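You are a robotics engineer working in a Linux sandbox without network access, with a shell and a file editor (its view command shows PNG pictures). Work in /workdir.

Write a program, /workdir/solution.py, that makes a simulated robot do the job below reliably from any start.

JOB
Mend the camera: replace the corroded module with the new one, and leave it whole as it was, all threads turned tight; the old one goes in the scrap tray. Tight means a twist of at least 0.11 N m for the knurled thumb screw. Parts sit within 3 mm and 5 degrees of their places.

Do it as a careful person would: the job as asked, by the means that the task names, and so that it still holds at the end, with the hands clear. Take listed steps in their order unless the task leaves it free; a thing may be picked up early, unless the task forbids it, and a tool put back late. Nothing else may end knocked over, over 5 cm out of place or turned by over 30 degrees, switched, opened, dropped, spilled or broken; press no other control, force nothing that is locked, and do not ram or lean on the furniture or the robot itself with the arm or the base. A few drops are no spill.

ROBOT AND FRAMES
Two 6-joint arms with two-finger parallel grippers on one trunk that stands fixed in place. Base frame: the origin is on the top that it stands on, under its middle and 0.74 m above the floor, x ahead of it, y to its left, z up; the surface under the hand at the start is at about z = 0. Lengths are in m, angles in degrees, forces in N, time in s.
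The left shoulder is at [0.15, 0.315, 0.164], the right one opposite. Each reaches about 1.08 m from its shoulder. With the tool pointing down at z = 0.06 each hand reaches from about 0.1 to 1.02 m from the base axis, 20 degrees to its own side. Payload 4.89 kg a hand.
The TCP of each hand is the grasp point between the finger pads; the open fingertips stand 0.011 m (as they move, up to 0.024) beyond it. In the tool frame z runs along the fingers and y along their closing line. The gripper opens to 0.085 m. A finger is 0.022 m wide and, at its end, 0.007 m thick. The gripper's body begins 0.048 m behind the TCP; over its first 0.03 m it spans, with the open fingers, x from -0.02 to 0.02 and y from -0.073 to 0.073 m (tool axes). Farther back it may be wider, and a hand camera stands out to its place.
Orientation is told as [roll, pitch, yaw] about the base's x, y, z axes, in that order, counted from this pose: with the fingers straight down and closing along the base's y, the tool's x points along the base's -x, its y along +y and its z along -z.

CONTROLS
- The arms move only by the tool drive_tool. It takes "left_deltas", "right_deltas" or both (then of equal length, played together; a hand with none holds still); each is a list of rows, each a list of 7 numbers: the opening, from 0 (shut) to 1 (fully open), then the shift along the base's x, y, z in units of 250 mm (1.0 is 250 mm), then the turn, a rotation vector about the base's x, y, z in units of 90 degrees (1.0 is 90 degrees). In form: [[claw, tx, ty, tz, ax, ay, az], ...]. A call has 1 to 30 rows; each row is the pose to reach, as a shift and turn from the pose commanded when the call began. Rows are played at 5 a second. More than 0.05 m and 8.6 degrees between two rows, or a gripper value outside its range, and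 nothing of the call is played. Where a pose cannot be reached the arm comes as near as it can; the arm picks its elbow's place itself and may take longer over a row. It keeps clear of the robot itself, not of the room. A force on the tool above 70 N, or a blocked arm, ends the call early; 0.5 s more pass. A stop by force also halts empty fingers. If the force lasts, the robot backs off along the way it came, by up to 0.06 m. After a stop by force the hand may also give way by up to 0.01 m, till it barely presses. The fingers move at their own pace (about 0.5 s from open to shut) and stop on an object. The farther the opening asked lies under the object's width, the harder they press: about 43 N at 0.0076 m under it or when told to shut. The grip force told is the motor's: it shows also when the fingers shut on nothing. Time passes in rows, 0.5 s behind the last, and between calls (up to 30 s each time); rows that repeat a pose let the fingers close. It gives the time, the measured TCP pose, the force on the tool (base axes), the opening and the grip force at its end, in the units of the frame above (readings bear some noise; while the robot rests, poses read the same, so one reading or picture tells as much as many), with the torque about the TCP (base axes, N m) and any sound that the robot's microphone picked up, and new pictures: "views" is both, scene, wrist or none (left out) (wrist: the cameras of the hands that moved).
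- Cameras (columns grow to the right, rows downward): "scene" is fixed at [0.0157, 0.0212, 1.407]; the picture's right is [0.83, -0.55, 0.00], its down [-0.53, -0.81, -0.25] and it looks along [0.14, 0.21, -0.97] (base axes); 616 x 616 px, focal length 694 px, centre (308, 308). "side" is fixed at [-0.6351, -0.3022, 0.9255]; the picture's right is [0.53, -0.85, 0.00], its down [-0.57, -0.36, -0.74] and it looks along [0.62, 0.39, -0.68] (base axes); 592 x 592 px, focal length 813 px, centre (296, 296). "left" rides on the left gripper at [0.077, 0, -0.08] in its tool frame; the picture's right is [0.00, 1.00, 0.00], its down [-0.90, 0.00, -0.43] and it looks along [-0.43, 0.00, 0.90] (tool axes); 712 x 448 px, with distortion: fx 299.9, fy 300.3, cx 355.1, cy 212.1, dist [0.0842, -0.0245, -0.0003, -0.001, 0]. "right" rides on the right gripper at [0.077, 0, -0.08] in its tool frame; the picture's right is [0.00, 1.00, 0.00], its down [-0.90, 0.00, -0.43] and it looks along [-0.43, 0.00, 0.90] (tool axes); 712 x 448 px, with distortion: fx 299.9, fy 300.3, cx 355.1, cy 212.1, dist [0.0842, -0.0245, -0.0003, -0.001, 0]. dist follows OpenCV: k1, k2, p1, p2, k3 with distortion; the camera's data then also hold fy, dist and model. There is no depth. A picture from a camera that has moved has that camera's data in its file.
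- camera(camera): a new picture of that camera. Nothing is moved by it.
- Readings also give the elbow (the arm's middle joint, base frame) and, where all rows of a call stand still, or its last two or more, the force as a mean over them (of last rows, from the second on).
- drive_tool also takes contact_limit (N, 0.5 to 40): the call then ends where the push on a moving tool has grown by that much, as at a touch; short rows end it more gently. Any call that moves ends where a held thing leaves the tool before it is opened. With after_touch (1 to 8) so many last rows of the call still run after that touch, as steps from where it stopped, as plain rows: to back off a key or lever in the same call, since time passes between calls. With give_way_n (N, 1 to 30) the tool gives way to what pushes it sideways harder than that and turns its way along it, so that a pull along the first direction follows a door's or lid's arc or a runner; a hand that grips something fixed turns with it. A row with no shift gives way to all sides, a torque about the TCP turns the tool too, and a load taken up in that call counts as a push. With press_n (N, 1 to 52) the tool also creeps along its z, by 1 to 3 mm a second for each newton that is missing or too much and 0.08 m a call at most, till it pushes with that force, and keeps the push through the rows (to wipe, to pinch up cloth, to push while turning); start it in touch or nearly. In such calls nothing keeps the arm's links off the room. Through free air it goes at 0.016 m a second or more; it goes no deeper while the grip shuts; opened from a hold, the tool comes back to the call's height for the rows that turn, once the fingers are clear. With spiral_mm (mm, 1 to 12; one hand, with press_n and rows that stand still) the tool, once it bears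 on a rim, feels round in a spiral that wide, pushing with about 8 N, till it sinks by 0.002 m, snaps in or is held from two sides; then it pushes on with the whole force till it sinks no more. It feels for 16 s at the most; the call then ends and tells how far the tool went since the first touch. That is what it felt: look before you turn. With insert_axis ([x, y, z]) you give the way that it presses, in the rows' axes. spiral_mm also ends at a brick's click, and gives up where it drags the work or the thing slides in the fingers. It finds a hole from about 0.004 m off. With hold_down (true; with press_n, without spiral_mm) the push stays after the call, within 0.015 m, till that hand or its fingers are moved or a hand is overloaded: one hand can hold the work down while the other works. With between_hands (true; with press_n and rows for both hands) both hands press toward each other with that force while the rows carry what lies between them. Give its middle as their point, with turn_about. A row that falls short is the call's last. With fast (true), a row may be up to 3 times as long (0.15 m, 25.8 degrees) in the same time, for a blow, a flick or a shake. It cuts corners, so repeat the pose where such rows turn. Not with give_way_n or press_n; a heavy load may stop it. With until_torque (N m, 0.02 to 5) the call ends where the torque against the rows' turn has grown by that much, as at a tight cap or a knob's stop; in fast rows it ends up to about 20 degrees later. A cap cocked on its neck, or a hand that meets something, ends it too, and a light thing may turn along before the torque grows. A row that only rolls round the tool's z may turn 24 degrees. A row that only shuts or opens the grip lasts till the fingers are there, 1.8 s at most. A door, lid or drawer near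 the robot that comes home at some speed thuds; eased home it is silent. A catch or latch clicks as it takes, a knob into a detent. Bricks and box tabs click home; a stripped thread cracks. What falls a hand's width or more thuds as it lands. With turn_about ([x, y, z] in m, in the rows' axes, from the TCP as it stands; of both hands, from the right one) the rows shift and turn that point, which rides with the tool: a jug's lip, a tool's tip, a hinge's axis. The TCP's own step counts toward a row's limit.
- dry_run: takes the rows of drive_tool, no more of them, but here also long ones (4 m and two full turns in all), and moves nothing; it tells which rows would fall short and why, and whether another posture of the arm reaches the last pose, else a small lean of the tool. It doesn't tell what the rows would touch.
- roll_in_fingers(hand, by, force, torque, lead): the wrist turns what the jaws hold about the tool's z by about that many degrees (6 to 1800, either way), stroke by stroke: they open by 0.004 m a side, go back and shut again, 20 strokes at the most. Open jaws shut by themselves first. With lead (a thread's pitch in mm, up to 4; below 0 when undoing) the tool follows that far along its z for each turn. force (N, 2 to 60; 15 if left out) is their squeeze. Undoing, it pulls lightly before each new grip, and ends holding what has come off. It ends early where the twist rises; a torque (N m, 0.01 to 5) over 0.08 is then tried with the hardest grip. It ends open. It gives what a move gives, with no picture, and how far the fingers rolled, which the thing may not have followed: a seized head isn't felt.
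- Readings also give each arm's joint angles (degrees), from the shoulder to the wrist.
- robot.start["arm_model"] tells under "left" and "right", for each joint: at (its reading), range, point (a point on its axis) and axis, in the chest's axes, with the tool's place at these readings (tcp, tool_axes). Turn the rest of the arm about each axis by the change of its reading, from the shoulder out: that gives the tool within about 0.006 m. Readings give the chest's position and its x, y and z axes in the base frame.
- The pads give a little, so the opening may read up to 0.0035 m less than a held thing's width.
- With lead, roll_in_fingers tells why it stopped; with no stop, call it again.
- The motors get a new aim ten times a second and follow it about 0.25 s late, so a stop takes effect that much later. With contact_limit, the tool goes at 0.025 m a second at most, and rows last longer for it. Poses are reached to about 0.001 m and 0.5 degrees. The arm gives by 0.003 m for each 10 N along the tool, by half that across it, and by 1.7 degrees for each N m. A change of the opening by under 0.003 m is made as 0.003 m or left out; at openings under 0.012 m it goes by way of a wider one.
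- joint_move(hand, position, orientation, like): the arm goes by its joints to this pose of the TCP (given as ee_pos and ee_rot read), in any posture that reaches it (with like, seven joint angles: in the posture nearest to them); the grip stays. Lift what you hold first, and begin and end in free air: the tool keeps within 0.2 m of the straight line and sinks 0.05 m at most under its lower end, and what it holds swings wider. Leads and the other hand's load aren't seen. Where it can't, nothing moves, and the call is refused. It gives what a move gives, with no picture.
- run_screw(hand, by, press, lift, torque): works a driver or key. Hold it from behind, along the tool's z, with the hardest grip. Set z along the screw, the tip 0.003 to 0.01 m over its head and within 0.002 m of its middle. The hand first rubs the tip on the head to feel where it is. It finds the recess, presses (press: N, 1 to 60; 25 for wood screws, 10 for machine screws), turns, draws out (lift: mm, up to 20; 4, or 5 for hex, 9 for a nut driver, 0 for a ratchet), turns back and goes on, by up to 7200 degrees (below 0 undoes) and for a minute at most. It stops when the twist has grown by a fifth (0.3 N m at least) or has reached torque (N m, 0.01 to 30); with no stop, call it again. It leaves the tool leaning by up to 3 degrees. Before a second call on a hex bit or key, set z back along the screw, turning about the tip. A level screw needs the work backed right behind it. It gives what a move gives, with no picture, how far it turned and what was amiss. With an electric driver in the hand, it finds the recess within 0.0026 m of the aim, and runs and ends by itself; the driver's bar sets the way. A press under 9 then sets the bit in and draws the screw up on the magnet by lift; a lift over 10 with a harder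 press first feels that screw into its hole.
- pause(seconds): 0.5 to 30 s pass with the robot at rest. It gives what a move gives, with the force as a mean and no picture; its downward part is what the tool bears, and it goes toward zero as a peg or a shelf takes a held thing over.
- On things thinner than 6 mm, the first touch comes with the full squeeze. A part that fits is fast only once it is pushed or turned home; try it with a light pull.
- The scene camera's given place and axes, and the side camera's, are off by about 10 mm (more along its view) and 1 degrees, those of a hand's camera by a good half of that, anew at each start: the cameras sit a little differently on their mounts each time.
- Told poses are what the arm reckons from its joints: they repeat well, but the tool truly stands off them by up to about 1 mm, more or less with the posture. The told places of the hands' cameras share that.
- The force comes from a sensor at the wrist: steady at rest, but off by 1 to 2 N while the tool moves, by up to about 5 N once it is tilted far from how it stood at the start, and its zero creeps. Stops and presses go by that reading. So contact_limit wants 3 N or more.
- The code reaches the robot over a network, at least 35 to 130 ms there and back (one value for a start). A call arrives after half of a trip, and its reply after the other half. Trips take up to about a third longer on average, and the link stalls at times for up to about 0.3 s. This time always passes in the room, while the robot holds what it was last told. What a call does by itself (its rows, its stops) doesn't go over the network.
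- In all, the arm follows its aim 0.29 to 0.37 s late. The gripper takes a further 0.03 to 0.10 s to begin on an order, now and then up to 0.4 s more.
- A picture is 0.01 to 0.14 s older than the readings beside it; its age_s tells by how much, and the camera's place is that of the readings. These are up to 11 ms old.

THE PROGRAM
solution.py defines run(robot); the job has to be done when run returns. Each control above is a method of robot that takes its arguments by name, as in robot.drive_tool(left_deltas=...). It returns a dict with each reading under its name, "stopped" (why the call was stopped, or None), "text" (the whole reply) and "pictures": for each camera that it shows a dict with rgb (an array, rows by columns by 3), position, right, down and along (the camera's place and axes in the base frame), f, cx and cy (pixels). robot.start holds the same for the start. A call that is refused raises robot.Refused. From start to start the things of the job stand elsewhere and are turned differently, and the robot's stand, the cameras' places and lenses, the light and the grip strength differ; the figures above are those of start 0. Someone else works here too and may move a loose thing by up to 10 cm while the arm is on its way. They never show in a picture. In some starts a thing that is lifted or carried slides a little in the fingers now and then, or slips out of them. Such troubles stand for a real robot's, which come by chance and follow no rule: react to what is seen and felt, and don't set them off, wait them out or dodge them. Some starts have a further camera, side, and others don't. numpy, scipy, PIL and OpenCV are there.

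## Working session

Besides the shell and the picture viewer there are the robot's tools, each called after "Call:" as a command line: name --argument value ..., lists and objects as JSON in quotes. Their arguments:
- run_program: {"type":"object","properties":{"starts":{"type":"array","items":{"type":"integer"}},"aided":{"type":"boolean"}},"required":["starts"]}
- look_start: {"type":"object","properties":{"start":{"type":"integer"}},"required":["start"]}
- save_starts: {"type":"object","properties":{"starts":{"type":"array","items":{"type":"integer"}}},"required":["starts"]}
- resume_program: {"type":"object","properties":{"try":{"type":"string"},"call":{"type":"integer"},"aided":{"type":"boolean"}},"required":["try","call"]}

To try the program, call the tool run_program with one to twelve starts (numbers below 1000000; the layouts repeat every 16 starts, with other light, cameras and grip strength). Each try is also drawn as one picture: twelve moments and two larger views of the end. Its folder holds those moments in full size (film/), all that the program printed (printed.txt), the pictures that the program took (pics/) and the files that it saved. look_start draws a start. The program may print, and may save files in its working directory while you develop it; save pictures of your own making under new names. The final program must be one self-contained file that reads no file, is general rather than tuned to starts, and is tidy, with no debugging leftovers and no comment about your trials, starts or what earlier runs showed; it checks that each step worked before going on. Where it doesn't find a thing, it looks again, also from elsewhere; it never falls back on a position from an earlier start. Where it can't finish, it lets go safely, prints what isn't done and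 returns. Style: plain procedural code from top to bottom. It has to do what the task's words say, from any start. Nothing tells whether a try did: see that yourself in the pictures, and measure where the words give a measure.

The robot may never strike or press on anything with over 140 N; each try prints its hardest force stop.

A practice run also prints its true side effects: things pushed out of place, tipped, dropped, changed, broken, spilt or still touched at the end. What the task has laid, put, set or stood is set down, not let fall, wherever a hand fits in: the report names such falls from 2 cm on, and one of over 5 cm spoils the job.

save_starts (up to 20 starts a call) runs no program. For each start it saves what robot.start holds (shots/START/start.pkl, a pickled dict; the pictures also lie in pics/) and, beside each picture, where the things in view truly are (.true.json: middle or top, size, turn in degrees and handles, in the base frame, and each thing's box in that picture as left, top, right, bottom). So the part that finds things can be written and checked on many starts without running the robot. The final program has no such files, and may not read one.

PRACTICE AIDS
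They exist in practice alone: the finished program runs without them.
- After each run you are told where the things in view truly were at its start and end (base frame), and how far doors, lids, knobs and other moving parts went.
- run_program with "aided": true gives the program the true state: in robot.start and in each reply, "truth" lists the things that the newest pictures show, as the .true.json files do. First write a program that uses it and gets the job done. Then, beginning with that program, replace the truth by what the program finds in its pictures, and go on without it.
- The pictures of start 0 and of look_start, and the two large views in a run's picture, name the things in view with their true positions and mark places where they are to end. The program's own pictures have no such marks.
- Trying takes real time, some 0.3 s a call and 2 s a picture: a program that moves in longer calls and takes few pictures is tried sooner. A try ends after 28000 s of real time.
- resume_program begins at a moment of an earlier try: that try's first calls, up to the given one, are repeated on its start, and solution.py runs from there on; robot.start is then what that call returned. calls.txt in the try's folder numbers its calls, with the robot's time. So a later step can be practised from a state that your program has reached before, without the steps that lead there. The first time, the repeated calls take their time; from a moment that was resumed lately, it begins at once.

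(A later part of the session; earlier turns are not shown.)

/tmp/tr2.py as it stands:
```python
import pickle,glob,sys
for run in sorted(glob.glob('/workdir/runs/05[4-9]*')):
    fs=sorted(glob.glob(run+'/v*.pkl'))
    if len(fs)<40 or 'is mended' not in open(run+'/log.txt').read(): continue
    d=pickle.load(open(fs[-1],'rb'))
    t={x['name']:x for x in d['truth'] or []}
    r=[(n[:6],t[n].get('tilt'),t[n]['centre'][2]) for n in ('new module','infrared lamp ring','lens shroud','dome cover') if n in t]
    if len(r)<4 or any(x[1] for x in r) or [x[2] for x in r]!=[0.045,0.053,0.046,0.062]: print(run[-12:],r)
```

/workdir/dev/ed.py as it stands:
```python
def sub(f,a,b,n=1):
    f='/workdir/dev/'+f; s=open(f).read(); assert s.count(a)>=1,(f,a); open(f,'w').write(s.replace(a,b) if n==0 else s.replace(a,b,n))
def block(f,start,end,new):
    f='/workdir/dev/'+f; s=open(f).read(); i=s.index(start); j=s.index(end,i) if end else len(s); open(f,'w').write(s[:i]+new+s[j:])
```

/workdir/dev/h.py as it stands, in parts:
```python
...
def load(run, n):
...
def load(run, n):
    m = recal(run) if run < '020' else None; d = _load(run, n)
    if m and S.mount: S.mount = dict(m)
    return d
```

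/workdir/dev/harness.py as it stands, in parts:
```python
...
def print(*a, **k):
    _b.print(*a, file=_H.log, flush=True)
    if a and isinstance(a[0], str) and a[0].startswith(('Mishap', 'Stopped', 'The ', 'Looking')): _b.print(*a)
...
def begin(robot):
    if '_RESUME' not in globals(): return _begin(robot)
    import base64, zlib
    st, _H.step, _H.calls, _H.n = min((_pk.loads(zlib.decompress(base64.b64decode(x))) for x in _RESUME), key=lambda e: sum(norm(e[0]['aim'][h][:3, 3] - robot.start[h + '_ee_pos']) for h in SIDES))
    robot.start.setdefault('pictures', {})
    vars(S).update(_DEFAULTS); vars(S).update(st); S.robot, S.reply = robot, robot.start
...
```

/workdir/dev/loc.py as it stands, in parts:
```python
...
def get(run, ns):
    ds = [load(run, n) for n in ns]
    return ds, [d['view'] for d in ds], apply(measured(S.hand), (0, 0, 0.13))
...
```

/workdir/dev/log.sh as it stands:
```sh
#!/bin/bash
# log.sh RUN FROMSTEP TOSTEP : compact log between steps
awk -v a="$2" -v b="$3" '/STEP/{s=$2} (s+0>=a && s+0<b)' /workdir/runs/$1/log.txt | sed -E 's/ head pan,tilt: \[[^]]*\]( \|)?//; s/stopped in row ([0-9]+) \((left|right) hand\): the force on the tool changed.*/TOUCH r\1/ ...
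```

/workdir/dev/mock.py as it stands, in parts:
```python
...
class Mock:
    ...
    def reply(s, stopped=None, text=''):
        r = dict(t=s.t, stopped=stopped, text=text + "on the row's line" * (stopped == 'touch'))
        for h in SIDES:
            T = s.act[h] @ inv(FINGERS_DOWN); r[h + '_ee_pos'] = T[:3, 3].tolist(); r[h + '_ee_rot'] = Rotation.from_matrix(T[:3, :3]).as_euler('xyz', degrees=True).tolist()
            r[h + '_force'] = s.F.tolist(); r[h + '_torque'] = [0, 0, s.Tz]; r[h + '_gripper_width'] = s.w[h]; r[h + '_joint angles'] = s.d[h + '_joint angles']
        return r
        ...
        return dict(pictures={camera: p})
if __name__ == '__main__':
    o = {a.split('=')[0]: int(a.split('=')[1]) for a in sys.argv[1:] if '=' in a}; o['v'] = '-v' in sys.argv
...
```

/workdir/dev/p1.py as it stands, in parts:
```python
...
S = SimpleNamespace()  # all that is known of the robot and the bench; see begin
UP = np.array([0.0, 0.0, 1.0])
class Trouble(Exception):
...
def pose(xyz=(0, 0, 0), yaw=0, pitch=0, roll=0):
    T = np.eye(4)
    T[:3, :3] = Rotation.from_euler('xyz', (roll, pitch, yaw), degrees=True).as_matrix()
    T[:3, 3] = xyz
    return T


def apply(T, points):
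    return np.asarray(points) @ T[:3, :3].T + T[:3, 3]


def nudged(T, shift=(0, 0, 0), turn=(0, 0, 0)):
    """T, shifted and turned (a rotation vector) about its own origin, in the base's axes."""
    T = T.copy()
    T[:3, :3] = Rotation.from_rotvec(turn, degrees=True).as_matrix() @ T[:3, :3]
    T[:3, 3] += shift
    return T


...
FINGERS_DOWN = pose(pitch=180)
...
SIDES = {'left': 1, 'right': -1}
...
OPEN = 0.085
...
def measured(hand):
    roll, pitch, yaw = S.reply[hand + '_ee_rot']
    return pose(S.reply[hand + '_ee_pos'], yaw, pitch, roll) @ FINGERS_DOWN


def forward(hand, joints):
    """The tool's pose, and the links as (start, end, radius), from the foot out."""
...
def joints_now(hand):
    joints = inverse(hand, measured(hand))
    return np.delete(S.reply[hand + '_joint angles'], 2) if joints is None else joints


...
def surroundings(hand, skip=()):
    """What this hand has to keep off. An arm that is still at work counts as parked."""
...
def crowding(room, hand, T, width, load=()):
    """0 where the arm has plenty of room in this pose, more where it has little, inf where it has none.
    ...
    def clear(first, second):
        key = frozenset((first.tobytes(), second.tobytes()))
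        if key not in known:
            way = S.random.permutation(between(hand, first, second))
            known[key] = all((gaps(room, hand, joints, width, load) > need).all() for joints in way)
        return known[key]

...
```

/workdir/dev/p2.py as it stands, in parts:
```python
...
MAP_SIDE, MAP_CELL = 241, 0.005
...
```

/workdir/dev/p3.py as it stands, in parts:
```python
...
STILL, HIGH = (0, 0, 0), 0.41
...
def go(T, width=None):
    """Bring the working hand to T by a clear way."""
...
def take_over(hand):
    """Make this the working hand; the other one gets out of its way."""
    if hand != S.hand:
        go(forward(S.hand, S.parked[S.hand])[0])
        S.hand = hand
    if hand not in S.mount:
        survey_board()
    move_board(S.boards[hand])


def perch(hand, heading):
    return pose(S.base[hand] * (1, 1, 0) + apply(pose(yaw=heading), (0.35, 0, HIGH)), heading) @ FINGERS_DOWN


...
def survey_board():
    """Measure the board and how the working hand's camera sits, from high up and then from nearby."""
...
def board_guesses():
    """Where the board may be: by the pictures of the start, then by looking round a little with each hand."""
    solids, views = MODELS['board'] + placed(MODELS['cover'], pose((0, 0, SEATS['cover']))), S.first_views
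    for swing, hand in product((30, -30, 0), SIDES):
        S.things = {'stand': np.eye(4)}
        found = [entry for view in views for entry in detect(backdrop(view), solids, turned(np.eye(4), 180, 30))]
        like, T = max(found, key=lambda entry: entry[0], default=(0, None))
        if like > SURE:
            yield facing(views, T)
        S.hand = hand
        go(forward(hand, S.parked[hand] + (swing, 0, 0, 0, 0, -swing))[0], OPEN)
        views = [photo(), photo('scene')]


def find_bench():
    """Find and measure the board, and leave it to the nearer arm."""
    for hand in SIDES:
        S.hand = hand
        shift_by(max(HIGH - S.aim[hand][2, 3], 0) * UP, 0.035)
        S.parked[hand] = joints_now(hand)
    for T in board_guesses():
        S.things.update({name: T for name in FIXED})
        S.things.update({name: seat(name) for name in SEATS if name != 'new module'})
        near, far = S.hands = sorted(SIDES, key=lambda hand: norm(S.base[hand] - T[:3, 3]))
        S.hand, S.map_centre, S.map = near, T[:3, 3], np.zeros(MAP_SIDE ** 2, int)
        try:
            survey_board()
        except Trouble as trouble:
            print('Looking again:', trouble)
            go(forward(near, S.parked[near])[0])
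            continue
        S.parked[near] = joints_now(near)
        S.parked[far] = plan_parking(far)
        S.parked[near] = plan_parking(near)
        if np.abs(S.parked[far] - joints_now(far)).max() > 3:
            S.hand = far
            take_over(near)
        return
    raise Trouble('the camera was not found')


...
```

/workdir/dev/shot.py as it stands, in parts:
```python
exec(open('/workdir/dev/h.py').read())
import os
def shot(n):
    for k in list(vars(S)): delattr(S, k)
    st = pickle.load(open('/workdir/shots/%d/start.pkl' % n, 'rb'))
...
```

```bash
cd /workdir && for r in runs/054*; do echo "== $r $(awk '/STEP 10 /{f=1} /STEP 13 /{f=0} f' $r/log.txt | grep -o "EASED [-0-9.]*\|Done: fit the [a-z]*\|LOCATE\|HOLD [a-z]* True traced\|HOLD [a-z]* True " | sed 's/EASED //; s/Done: fit the /|/; s/HOLD //; s/ True//' | tr '\n' ' ')"; done; sed -i 's/04\[0-7\]/05[4-9]/' /tmp/tr2.py; python3 /tmp/tr2.py
```

```text
== runs/054_start176 |new ring traced -0.2 |ring shroud traced 0.2 |shroud cover traced 0.1 
== runs/054_start177 |new ring traced 0.4 |ring shroud traced 0.1 |shroud cover traced 0.1 
== runs/054_start178 |new ring traced 0.0 |ring shroud traced 0.4 |shroud cover traced -0.2 
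== runs/054_start179 |new ring traced 16.1 16.8 16.7 16.3 -0.0 |ring shroud traced -0.6 |shroud cover traced -0.1 
== runs/054_start180 |new ring traced 0.5 |ring shroud traced 0.0 |shroud cover traced -0.3 
== runs/054_start181 |new ring traced 0.6 |ring shroud traced 0.6 |shroud cover traced 0.4 
== runs/054_start182 |new ring traced 0.5 |ring shroud traced 0.1 |shroud cover traced 0.0 
== runs/054_start183 |new ring traced 15.9 16.9 16.3 0.1 |ring shroud traced 0.4 |shroud LOCATE cover  -0.0 
== runs/054_start188 |new ring traced 0.3 |ring shroud traced 0.3 |shroud cover traced -0.1 
== runs/054_start189 |new ring traced 16.1 16.6 16.1 0.9 |ring shroud traced 0.2 |shroud cover traced -0.1 
== runs/054_start190 |new ring traced 0.2 |ring shroud traced 0.0 |shroud cover traced -0.2 
== runs/054_start191 |new ring traced 0.2 |ring shroud traced 0.1 |shroud LOCATE cover  1.1 
054_start181 [('new mo', 1, 0.045), ('infrar', 1, 0.053), ('lens s', 0, 0.046), ('dome c', 0, 0.062)]
```

```bash
cd /workdir && cat > /tmp/yw.py <<'E'
import pickle,glob,sys
run,name=sys.argv[1:3]; last=None
for f in sorted(glob.glob('/workdir/runs/%s/v*.pkl'%run)):
    d=pickle.load(open(f,'rb')); t=[x for x in d['truth'] or [] if name in x['name']]
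    if t:
        cur=(t[0]['centre'],t[0]['yaw'],t[0].get('tilt'))
        if last is None or abs(cur[1]-last[1])>0.5 or abs(cur[0][2]-last[0][2])>0.003: print(f[-8:-4],cur,d['who'][-2:],(d['S']['held'] or {}).get('name'))
        last=cur
E
python3 /tmp/yw.py 054_start181 ring; python3 /tmp/yw.py 054_start179 shroud; grep -n "v0[34][0-9] \|STEP" runs/054_start181/log.txt | sed -n 8,32p | cut -c1-80
```

```text
v001 ([0.26, -0.305, 0.053], -45.0, 0) ['survey_board', 'look_at'] None
v018 ([0.408, -0.2, 0.087], -58.0, 0) ['bring', 'shift_part'] ring
v019 ([0.408, -0.201, 0.005], -58.0, 0) ['bring', 'shift_part'] None
v040 ([0.26, -0.306, 0.086], -58.0, 0) ['bring', 'shift_part'] ring
v041 ([0.26, -0.305, 0.053], -59.0, 1) ['bring', 'shift_part'] None
v001 ([0.225, -0.27, 0.046], -45.0, 0) ['survey_board', 'look_at'] None
v016 ([0.202, -0.097, 0.1], 45.0, 0) ['bring', 'shift_part'] shroud
v017 ([0.203, -0.097, 0.018], 45.0, 0) ['bring', 'shift_part'] None
v041 ([0.225, -0.269, 0.101], -50.0, 0) ['bring', 'shift_part'] shroud
v042 ([0.224, -0.27, 0.046], -50.0, 0) ['bring', 'shift_part'] None
214:  STEP 8 call 165
269:  STEP 9 call 208
272:  c210 pic v030 right ['look_again', 'look_at']
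276:  c212 pic v031 right ['attempt', 'bring']
285:  c220 pic v032 right ['bring', 'shift_part']
291:  c225 pic v033 right ['bring', 'shift_part']
294:  c227 pic v034 right ['look_again', 'look_at']
299:  c230 pic v035 right ['attempt', 'bring']
308:  c238 pic v036 right ['bring', 'shift_part']
334:  c261 pic v037 right ['bring', 'shift_part']
336:  STEP 10 call 261
339:  c263 pic v038 right ['look_again', 'look_at']
343:  c265 pic v039 right ['attempt', 'bring']
351:  c272 pic v040 right ['bring', 'shift_part']
359:  c278 pic v041 right ['bring', 'shift_part']
361:  STEP 11 call 278
364:  c280 pic v042 right ['look_again', 'look_at']
368:  c282 pic v043 right ['fit_shroud', 'bring']
376:  c289 pic v044 right ['bring', 'shift_part']
383:  c294 pic v045 right ['bring', 'shift_part']
385:  STEP 12 call 294
388:  c296 pic v046 right ['look_again', 'look_at']
392:  c298 pic v047 right ['attempt', 'bring']
399:  c304 pic v048 right ['bring', 'shift_part']
402:  c306 pic v049 right ['bring', 'shift_part']
```

```bash
cd /workdir && dev/log.sh 054_start181 7 8 170 | head -14; python3 - <<'E'
import pickle
for n in (15,16,17,18):
    d=pickle.load(open('/workdir/runs/054_start181/v%03d.pkl'%n,'rb')); print(n,[(x['name'][:12],x['centre'],x['yaw']) for x in d['truth'] if 'ring' in x['name'] or 'corro' in x['name']])
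E
dev/log.sh 054_start179 11 12 170 | head -16
```

```text
  STEP 7 call 152
Done: take off the shroud
  PLAN ('ring','table') right lean 0 w 0.038 table board xy [ 31. 178.   0.] 0.3s
   c153 376 r bring>go 10 [0.2608,-0.3044,0.1326] [-0.1,0.0,-44.9] F [0.1,0.3,-0.5] Tz -0.01 w 0.0488 
   c154 377 r shift_part>pick>straight 3 [0.2611,-0.3054,0.0953] [-0.1,0.1,-44.8] F [-0.1,-0.1,-0.4] Tz -0.01 w 0.0488 
   c155 380 r shift_part>pick>straight 9 [0.2614,-0.3053,0.0731] [-0.1,0.1,-44.8] F [0.1,0.0,-0.8] Tz -0.01 w 0.0488 
   c156 381 r shift_part>pick>set_fingers 3 [0.2614,-0.3053,0.0732] [-0.1,0.0,-44.8] F [0.1,0.1,-0.2] Tz -0.01 w 0.0381 
   c157 384 r pick>shift 10 [0.2613,-0.3054,0.0891] [-0.1,0.0,-44.8] F [0.0,-0.4,-0.9] Tz -0.02 w 0.0381 
   c158 385 r shift_part>pick>straight 2 [0.2609,-0.3056,0.1072] [-0.1,0.1,-44.8] F [0.3,-0.1,-1.2] Tz 0.01 w 0.0381 
   c159 387 r shift_part>carry_to>go 7 [0.4092,-0.2005,0.1067] [-0.1,0.3,-44.9] F [0.0,0.1,-0.7] Tz -0.01 w 0.0366 
  c160 pic v018 right ['bring','shift_part']
  HOLD ring False traced [0. 0. 0.] [0. 0. 0.] was err [ 0.8 -0.1 -0.5] now err [ 0.8 -0.1 -0.5] truth [0.408,-0.2,0.087] yaw -58.0 tilt 0 own yaw -44.9
   c161 391 r lower>shift 14 [0.4094,-0.2006,0.0436] [-0.1,0.2,-44.9] F [0.0,0.1,-0.5] Tz 0.02 w 0.0366 
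   c162 394 r lower>shift 15 [0.4095,-0.2005,0.0242] [-0.1,0.2,-44.9] F [0.1,-0.1,-0.2] Tz 0.01 w 0.0366 TOUCH r13
15 [('infrared lam', [0.26, -0.305, 0.053], -45.0), ('corroded mod', [0.26, -0.305, 0.045], -45.0)]
16 [('infrared lam', [0.26, -0.305, 0.053], -45.0), ('corroded mod', [0.26, -0.305, 0.045], -45.0)]
17 [('infrared lam', [0.26, -0.305, 0.053], -45.0), ('corroded mod', [0.26, -0.305, 0.045], -45.0)]
18 [('infrared lam', [0.408, -0.2, 0.087], -58.0), ('corroded mod', [0.26, -0.305, 0.045], -45.0)]
  STEP 11 call 284
Done: fit the ring
   c285 610 r look_again>look_at>go 7 [0.203,-0.0965,0.1705] [-0.1,0.0,-15.0] F [0.1,0.1,0.5] Tz 0.01 w 0.0851 
  c286 pic v039 right ['look_again','look_at']
  FIT shroud like 0.74 [ 2.044e+02 -9.700e+01  1.000e-01] z([0. 0. 1.]) y44.9 moved [ 1.  -0.3  0. ] [0. 0. 0.] err [1.4 0.  0.1] truth [0.203,-0.097,0.018] yaw 45.0 tilt
  PLAN ('shroud','seat') right lean 0 w 0.05 seat board xy [-0. -0. 28.] 0.2s
   c287 613 r fit_shroud>bring>go 12 [0.2042,-0.0971,0.0919] [-0.1,0.1,44.6] F [0.7,0.3,1.2] Tz 0.01 w 0.0665 
  c288 pic v040 right ['fit_shroud','bring']
  FIT shroud like 0.84 [ 2.045e+02 -9.670e+01  1.000e-01] z([0. 0. 1.]) y44.9 moved [1.1 0.  0. ] [0. 0. 0.] err [1.5 0.3 0.1] truth [0.203,-0.097,0.018] yaw 45.0 tilt 0
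   c289 615 r shift_part>pick>straight 3 [0.2037,-0.0973,0.054] [-0.1,0.1,45.1] F [0.1,0.2,1.3] Tz 0.0 w 0.0665 
   c290 617 r shift_part>pick>straight 9 [0.2035,-0.0967,0.0325] [-0.1,0.0,45.1] F [0.0,0.3,1.4] Tz 0.01 w 0.0665 
   c291 619 r shift_part>pick>set_fingers 3 [0.2034,-0.0968,0.0326] [-0.1,0.0,45.1] F [0.0,0.1,1.9] Tz 0.01 w 0.0499 
   c292 622 r pick>shift 10 [0.2038,-0.0967,0.0479] [-0.1,0.1,45.1] F [-0.7,0.4,0.2] Tz -0.01 w 0.0499 
   c293 623 r shift_part>pick>straight 5 [0.2035,-0.097,0.1143] [-0.1,0.1,45.1] F [0.0,0.6,0.4] Tz -0.01 w 0.0499 
   c294 628 r shift_part>carry_to>go 19 [0.2253,-0.2701,0.1144] [-0.1,-0.3,-44.8] F [0.0,1.2,1.3] Tz 0.01 w 0.0497 
  c295 pic v041 right ['bring','shift_part']
```

```bash
cd /workdir && python3 - <<'E'
import pickle,cv2,numpy as np
out=[]
for run,n in (('054_start181',39),('054_start181',41),('054_start179',40),('054_start181',45)):
    im=pickle.load(open('/workdir/runs/%s/v%03d.pkl'%(run,n),'rb'))['pic']['rgb']
    out.append(cv2.resize(im[130:330,255:455],(400,400),interpolation=cv2.INTER_CUBIC))
cv2.imwrite('/tmp/o.png',np.hstack(out)[...,::-1])
E
```

```text
(no output)
```

View /tmp/o.png

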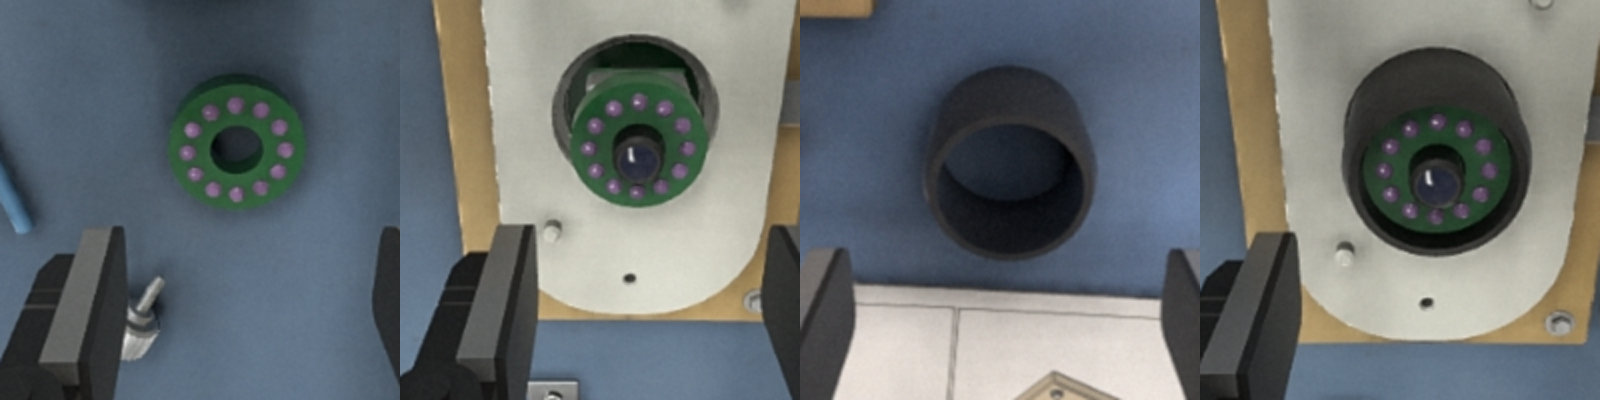

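```bash
cd /workdir && cat > dev/first.py <<'E'
"""first.py K: the first step with many start poses of the hands (mock)"""
import sys,glob,re,builtins
K=int(sys.argv[1]); sys.argv=sys.argv[:1]
src=open('/workdir/dev/mock.py').read().split("if __name__")[0]; exec(src)
P={1:[],-1:[]}
for f in glob.glob('/workdir/runs/0[2-5]*/log.txt'):
    t=open(f).read(600); m=re.findall(r'c[12] \d+ [lr] (?:attempt>)?find_bench>shift_by>straight \d+ \[(.*?)\]',t)
    if len(m)==2:
        l,r=[np.array(x.split(','),float) for x in m]; P[1 if l[1]>0.3 else -1].append((int(f.split('start')[1].split('/')[0])%16,l,r))
def print(*a): out.append(' '.join(map(str,a)))
_route=route
def route(*a):
    t=time.time()
    try: return _route(*a)
    finally: slow.append(time.time()-t)
for n in range(K,16,2):
    res=[]
    own=[p for s in P for p in P[s] if p[0]==n]; side=1 if own[0][1][1]>0.3 else -1
    rng=np.random.default_rng(n)
    for j in range(7):
        l,r=own[j%len(own)][1:]; l,r=l.copy(),r.copy()
        far=r if side==1 else l
        if abs(far[1])<0.12: far[:2]=[rng.choice([0.383,0.383,0.47,0.56]),side*rng.uniform(0,0.085)]
        if n==15 and j==0: l,r=np.array([0.3833,-0.0564,0.41]),np.array([0.43,-0.4896,0.41])
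        vars(S).clear(); m=Mock(n,{}); out=[]; slow=[]
        m.cmd={'left':pose(l)@FINGERS_DOWN,'right':pose(r)@FINGERS_DOWN}; m.act=dict(m.cmd); m.start.update(m.reply())
        board_guesses=lambda: iter([nudged(m.B,rng.normal(0,0.006,3)*(1,1,0),UP*rng.normal(0,1))])
        begin(m); S.caution,S.rakes_left,S.dead_ends=0,4,{h:[] for h in SIDES}
        try: find_bench(); ok='ok'
        except Trouble as e: ok='FAIL'
        res.append('%s%.0f/%.1f%s'%(ok,m.t,max(slow),m.warn or ''))
    builtins.print(n,*res,flush=True)
E
export OMP_NUM_THREADS=1; (timeout 560 python3 dev/first.py 0 > /tmp/f0.txt 2>&1 & timeout 560 python3 dev/first.py 1 > /tmp/f1.txt 2>&1; wait); cat /tmp/f0.txt /tmp/f1.txt | cut -c1-200
```

```text
0 ok44/0.1 ok43/0.1 ok43/0.1 ok43/0.1 ok44/0.0 ok43/0.1 ok48/0.1
2 ok57/0.1 ok55/0.1 ok60/0.2 ok59/0.1 ok59/0.2 ok58/0.1 ok56/0.1
4 ok41/0.2 ok44/0.2 ok40/0.1 ok58/0.2 ok39/0.1 ok55/0.2 ok40/0.1
6 ok59/0.1 ok57/0.1 ok55/0.1 ok59/0.2 ok58/0.2 ok58/0.1 ok58/0.2
8 ok42/0.2 ok54/0.3 ok47/0.1 ok41/0.2 ok41/0.1 ok44/0.6 ok46/0.2
10 ok40/0.2 ok41/0.1 ok40/0.1 ok41/0.1 ok39/0.1 ok38/0.1 ok39/0.1
12 ok44/0.1 ok43/0.1 ok44/0.1 ok46/0.0 ok44/0.1 ok44/0.1 ok43/0.1
14 ok41/0.1 ok45/0.2 ok43/0.2 ok48/0.2 ok47/0.2 ok43/0.2 ok43/0.2
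1 ok57/0.2 ok41/0.1 ok43/0.2 ok43/0.1 ok40/0.1 ok42/0.1 ok57/0.2
3 ok39/0.1 ok40/0.0 ok41/0.1 ok39/0.1 ok40/0.1 ok40/0.0 ok39/0.1
5 ok57/0.1 ok57/0.2 ok58/0.1 ok58/0.1 ok58/0.1 ok54/0.3 ok54/0.1
7 ok42/0.3 ok39/0.1 ok41/0.1 ok40/0.1 ok37/0.0 ok40/0.1 ok42/0.1
9 ok41/0.1 ok41/0.1 ok38/0.0 ok43/0.1 ok40/0.1 ok45/0.2 ok39/0.1
11 ok46/0.1 ok43/0.1 ok45/0.0 ok44/0.1 ok47/0.1 ok44/0.2 ok45/0.1
13 ok48/0.2 ok42/0.1 ok49/0.1 ok45/0.2 ok46/0.1 ok44/0.1 ok46/0.1
15 ok84/0.2 ok71/0.2 ok71/0.4 ok56/0.3 ok79/0.6 ok53/0.2 ok56/0.2
```

```bash
cd /workdir && python3 - <<'E'
exec(open('dev/ed.py').read())
sub('p3.py', '''        S.hand = hand
        go(forward(hand, S.parked[hand] + (swing, 0, 0, 0, 0, -swing))[0], OPEN)
        views''', '''        draw_in(hand, turn)
        views''')
sub('p3.py', "for swing, hand in product((30, -30, 0), SIDES):", "for turn, hand in product((0, 120, -120, 0), SIDES):")
sub('p3.py', '''def perch(hand, heading):
    return pose(S.base[hand] * (1, 1, 0) + apply(pose(yaw=heading), (0.35, 0, HIGH)), heading) @ FINGERS_DOWN
''', '''def perch(hand, heading, turn=0):
    return pose(S.base[hand] * (1, 1, 0) + apply(pose(yaw=heading), (0.35, 0, HIGH)), heading + turn) @ FINGERS_DOWN


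def draw_in(hand, turn=0):
    """Draw a hand back toward its shoulder, where there is room even before the bench is known."""
    S.hand, (x, y, _) = hand, measured(hand)[:3, 3] - S.base[hand]
    T = perch(hand, np.degrees(np.arctan2(y, x)), turn)
    if crowding(surroundings(hand), hand, T, OPEN) < np.inf:
        go(T, OPEN)
''')
sub('p3.py', '''        S.hand, S.map_centre, S.map = near, T[:3, 3], np.zeros(MAP_SIDE ** 2, int)
        try:
            survey_board()
''', '''        S.map_centre, S.map = T[:3, 3], np.zeros(MAP_SIDE ** 2, int)
        draw_in(far)
        S.hand, S.parked[far] = near, joints_now(far)
        try:
            survey_board()
''')
E
cat > /tmp/ed1.py <<'E'
s=open('/workdir/dev/first.py').read()
s=s.replace("K=int(sys.argv[1]); sys","K=[int(x) for x in sys.argv[2:]]; N=int(sys.argv[1]); sys").replace("for n in range(K,16,2):","for n in K:").replace("for j in range(7):","for j in range(N):").replace("rng.normal(0,0.006,3)","rng.normal(0,0.01,3)").replace("if n==15 and j==0:","if n==15 and j%2==0:")
s=s.replace("def print(*a)","import os\nif os.environ.get('OLD'): draw_in=lambda *a: None\ndef print(*a)")
open('/workdir/dev/first.py','w').write(s)
E
python3 /tmp/ed1.py; export OMP_NUM_THREADS=1; (OLD=1 timeout 560 python3 dev/first.py 24 15 > /tmp/f0.txt 2>&1 & timeout 560 python3 dev/first.py 24 15 > /tmp/f1.txt 2>&1; wait); cat /tmp/f0.txt /tmp/f1.txt | cut -c1-400
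```

```text
15 ok75/0.3 ok64/0.2 ok85/0.2 ok51/0.2 ok70/0.3 ok79/0.2 ok86/0.2 ok40/0.1 ok72/0.6 ok70/0.2 ok74/0.5 ok91/0.6 ok68/0.3 ok63/0.5 ok77/0.3 ok65/0.2 ok75/0.4 ok54/0.2 ok81/0.3 ok80/0.2 ok84/0.2 ok74/0.2 ok68/0.3 ok77/0.5
15 ok75/0.3 ok64/0.2 ok85/0.2 ok53/0.2 ok70/0.3 ok79/0.2 ok86/0.2 ok40/0.1 ok72/0.6 ok70/0.2 ok74/0.5 ok91/0.5 ok68/0.3 ok63/0.4 ok77/0.3 ok65/0.2 ok75/0.4 ok54/0.2 ok81/0.3 ok80/0.2 ok53/0.2 ok74/0.2 ok68/0.3 ok77/0.5
```

```bash
cd /workdir; diff bak/p3_054.py dev/p3.py; diff bak/p1_054.py dev/p1.py; diff bak/p2_054.py dev/p2.py; wc -l dev/p?.py
```

```text
113,114c113,122
< def perch(hand, heading):
<     return pose(S.base[hand] * (1, 1, 0) + apply(pose(yaw=heading), (0.35, 0, HIGH)), heading) @ FINGERS_DOWN
---
> def perch(hand, heading, turn=0):
>     return pose(S.base[hand] * (1, 1, 0) + apply(pose(yaw=heading), (0.35, 0, HIGH)), heading + turn) @ FINGERS_DOWN
> 
> 
> def draw_in(hand, turn=0):
>     """Draw a hand back toward its shoulder, where there is room even before the bench is known."""
>     S.hand, (x, y, _) = hand, measured(hand)[:3, 3] - S.base[hand]
>     T = perch(hand, np.degrees(np.arctan2(y, x)), turn)
>     if crowding(surroundings(hand), hand, T, OPEN) < np.inf:
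>         go(T, OPEN)
240c248
<     for swing, hand in product((30, -30, 0), SIDES):
---
>     for turn, hand in product((0, 120, -120, 0), SIDES):
246,247c254
<         S.hand = hand
<         go(forward(hand, S.parked[hand] + (swing, 0, 0, 0, 0, -swing))[0], OPEN)
---
>         draw_in(hand, turn)
261c268,270
<         S.hand, S.map_centre, S.map = near, T[:3, 3], np.zeros(MAP_SIDE ** 2, int)
---
>         S.map_centre, S.map = T[:3, 3], np.zeros(MAP_SIDE ** 2, int)
>         draw_in(far)
>         S.hand, S.parked[far] = near, joints_now(far)
  397 dev/p1.py
  353 dev/p2.py
 1203 dev/p3.py
 1953 total
```

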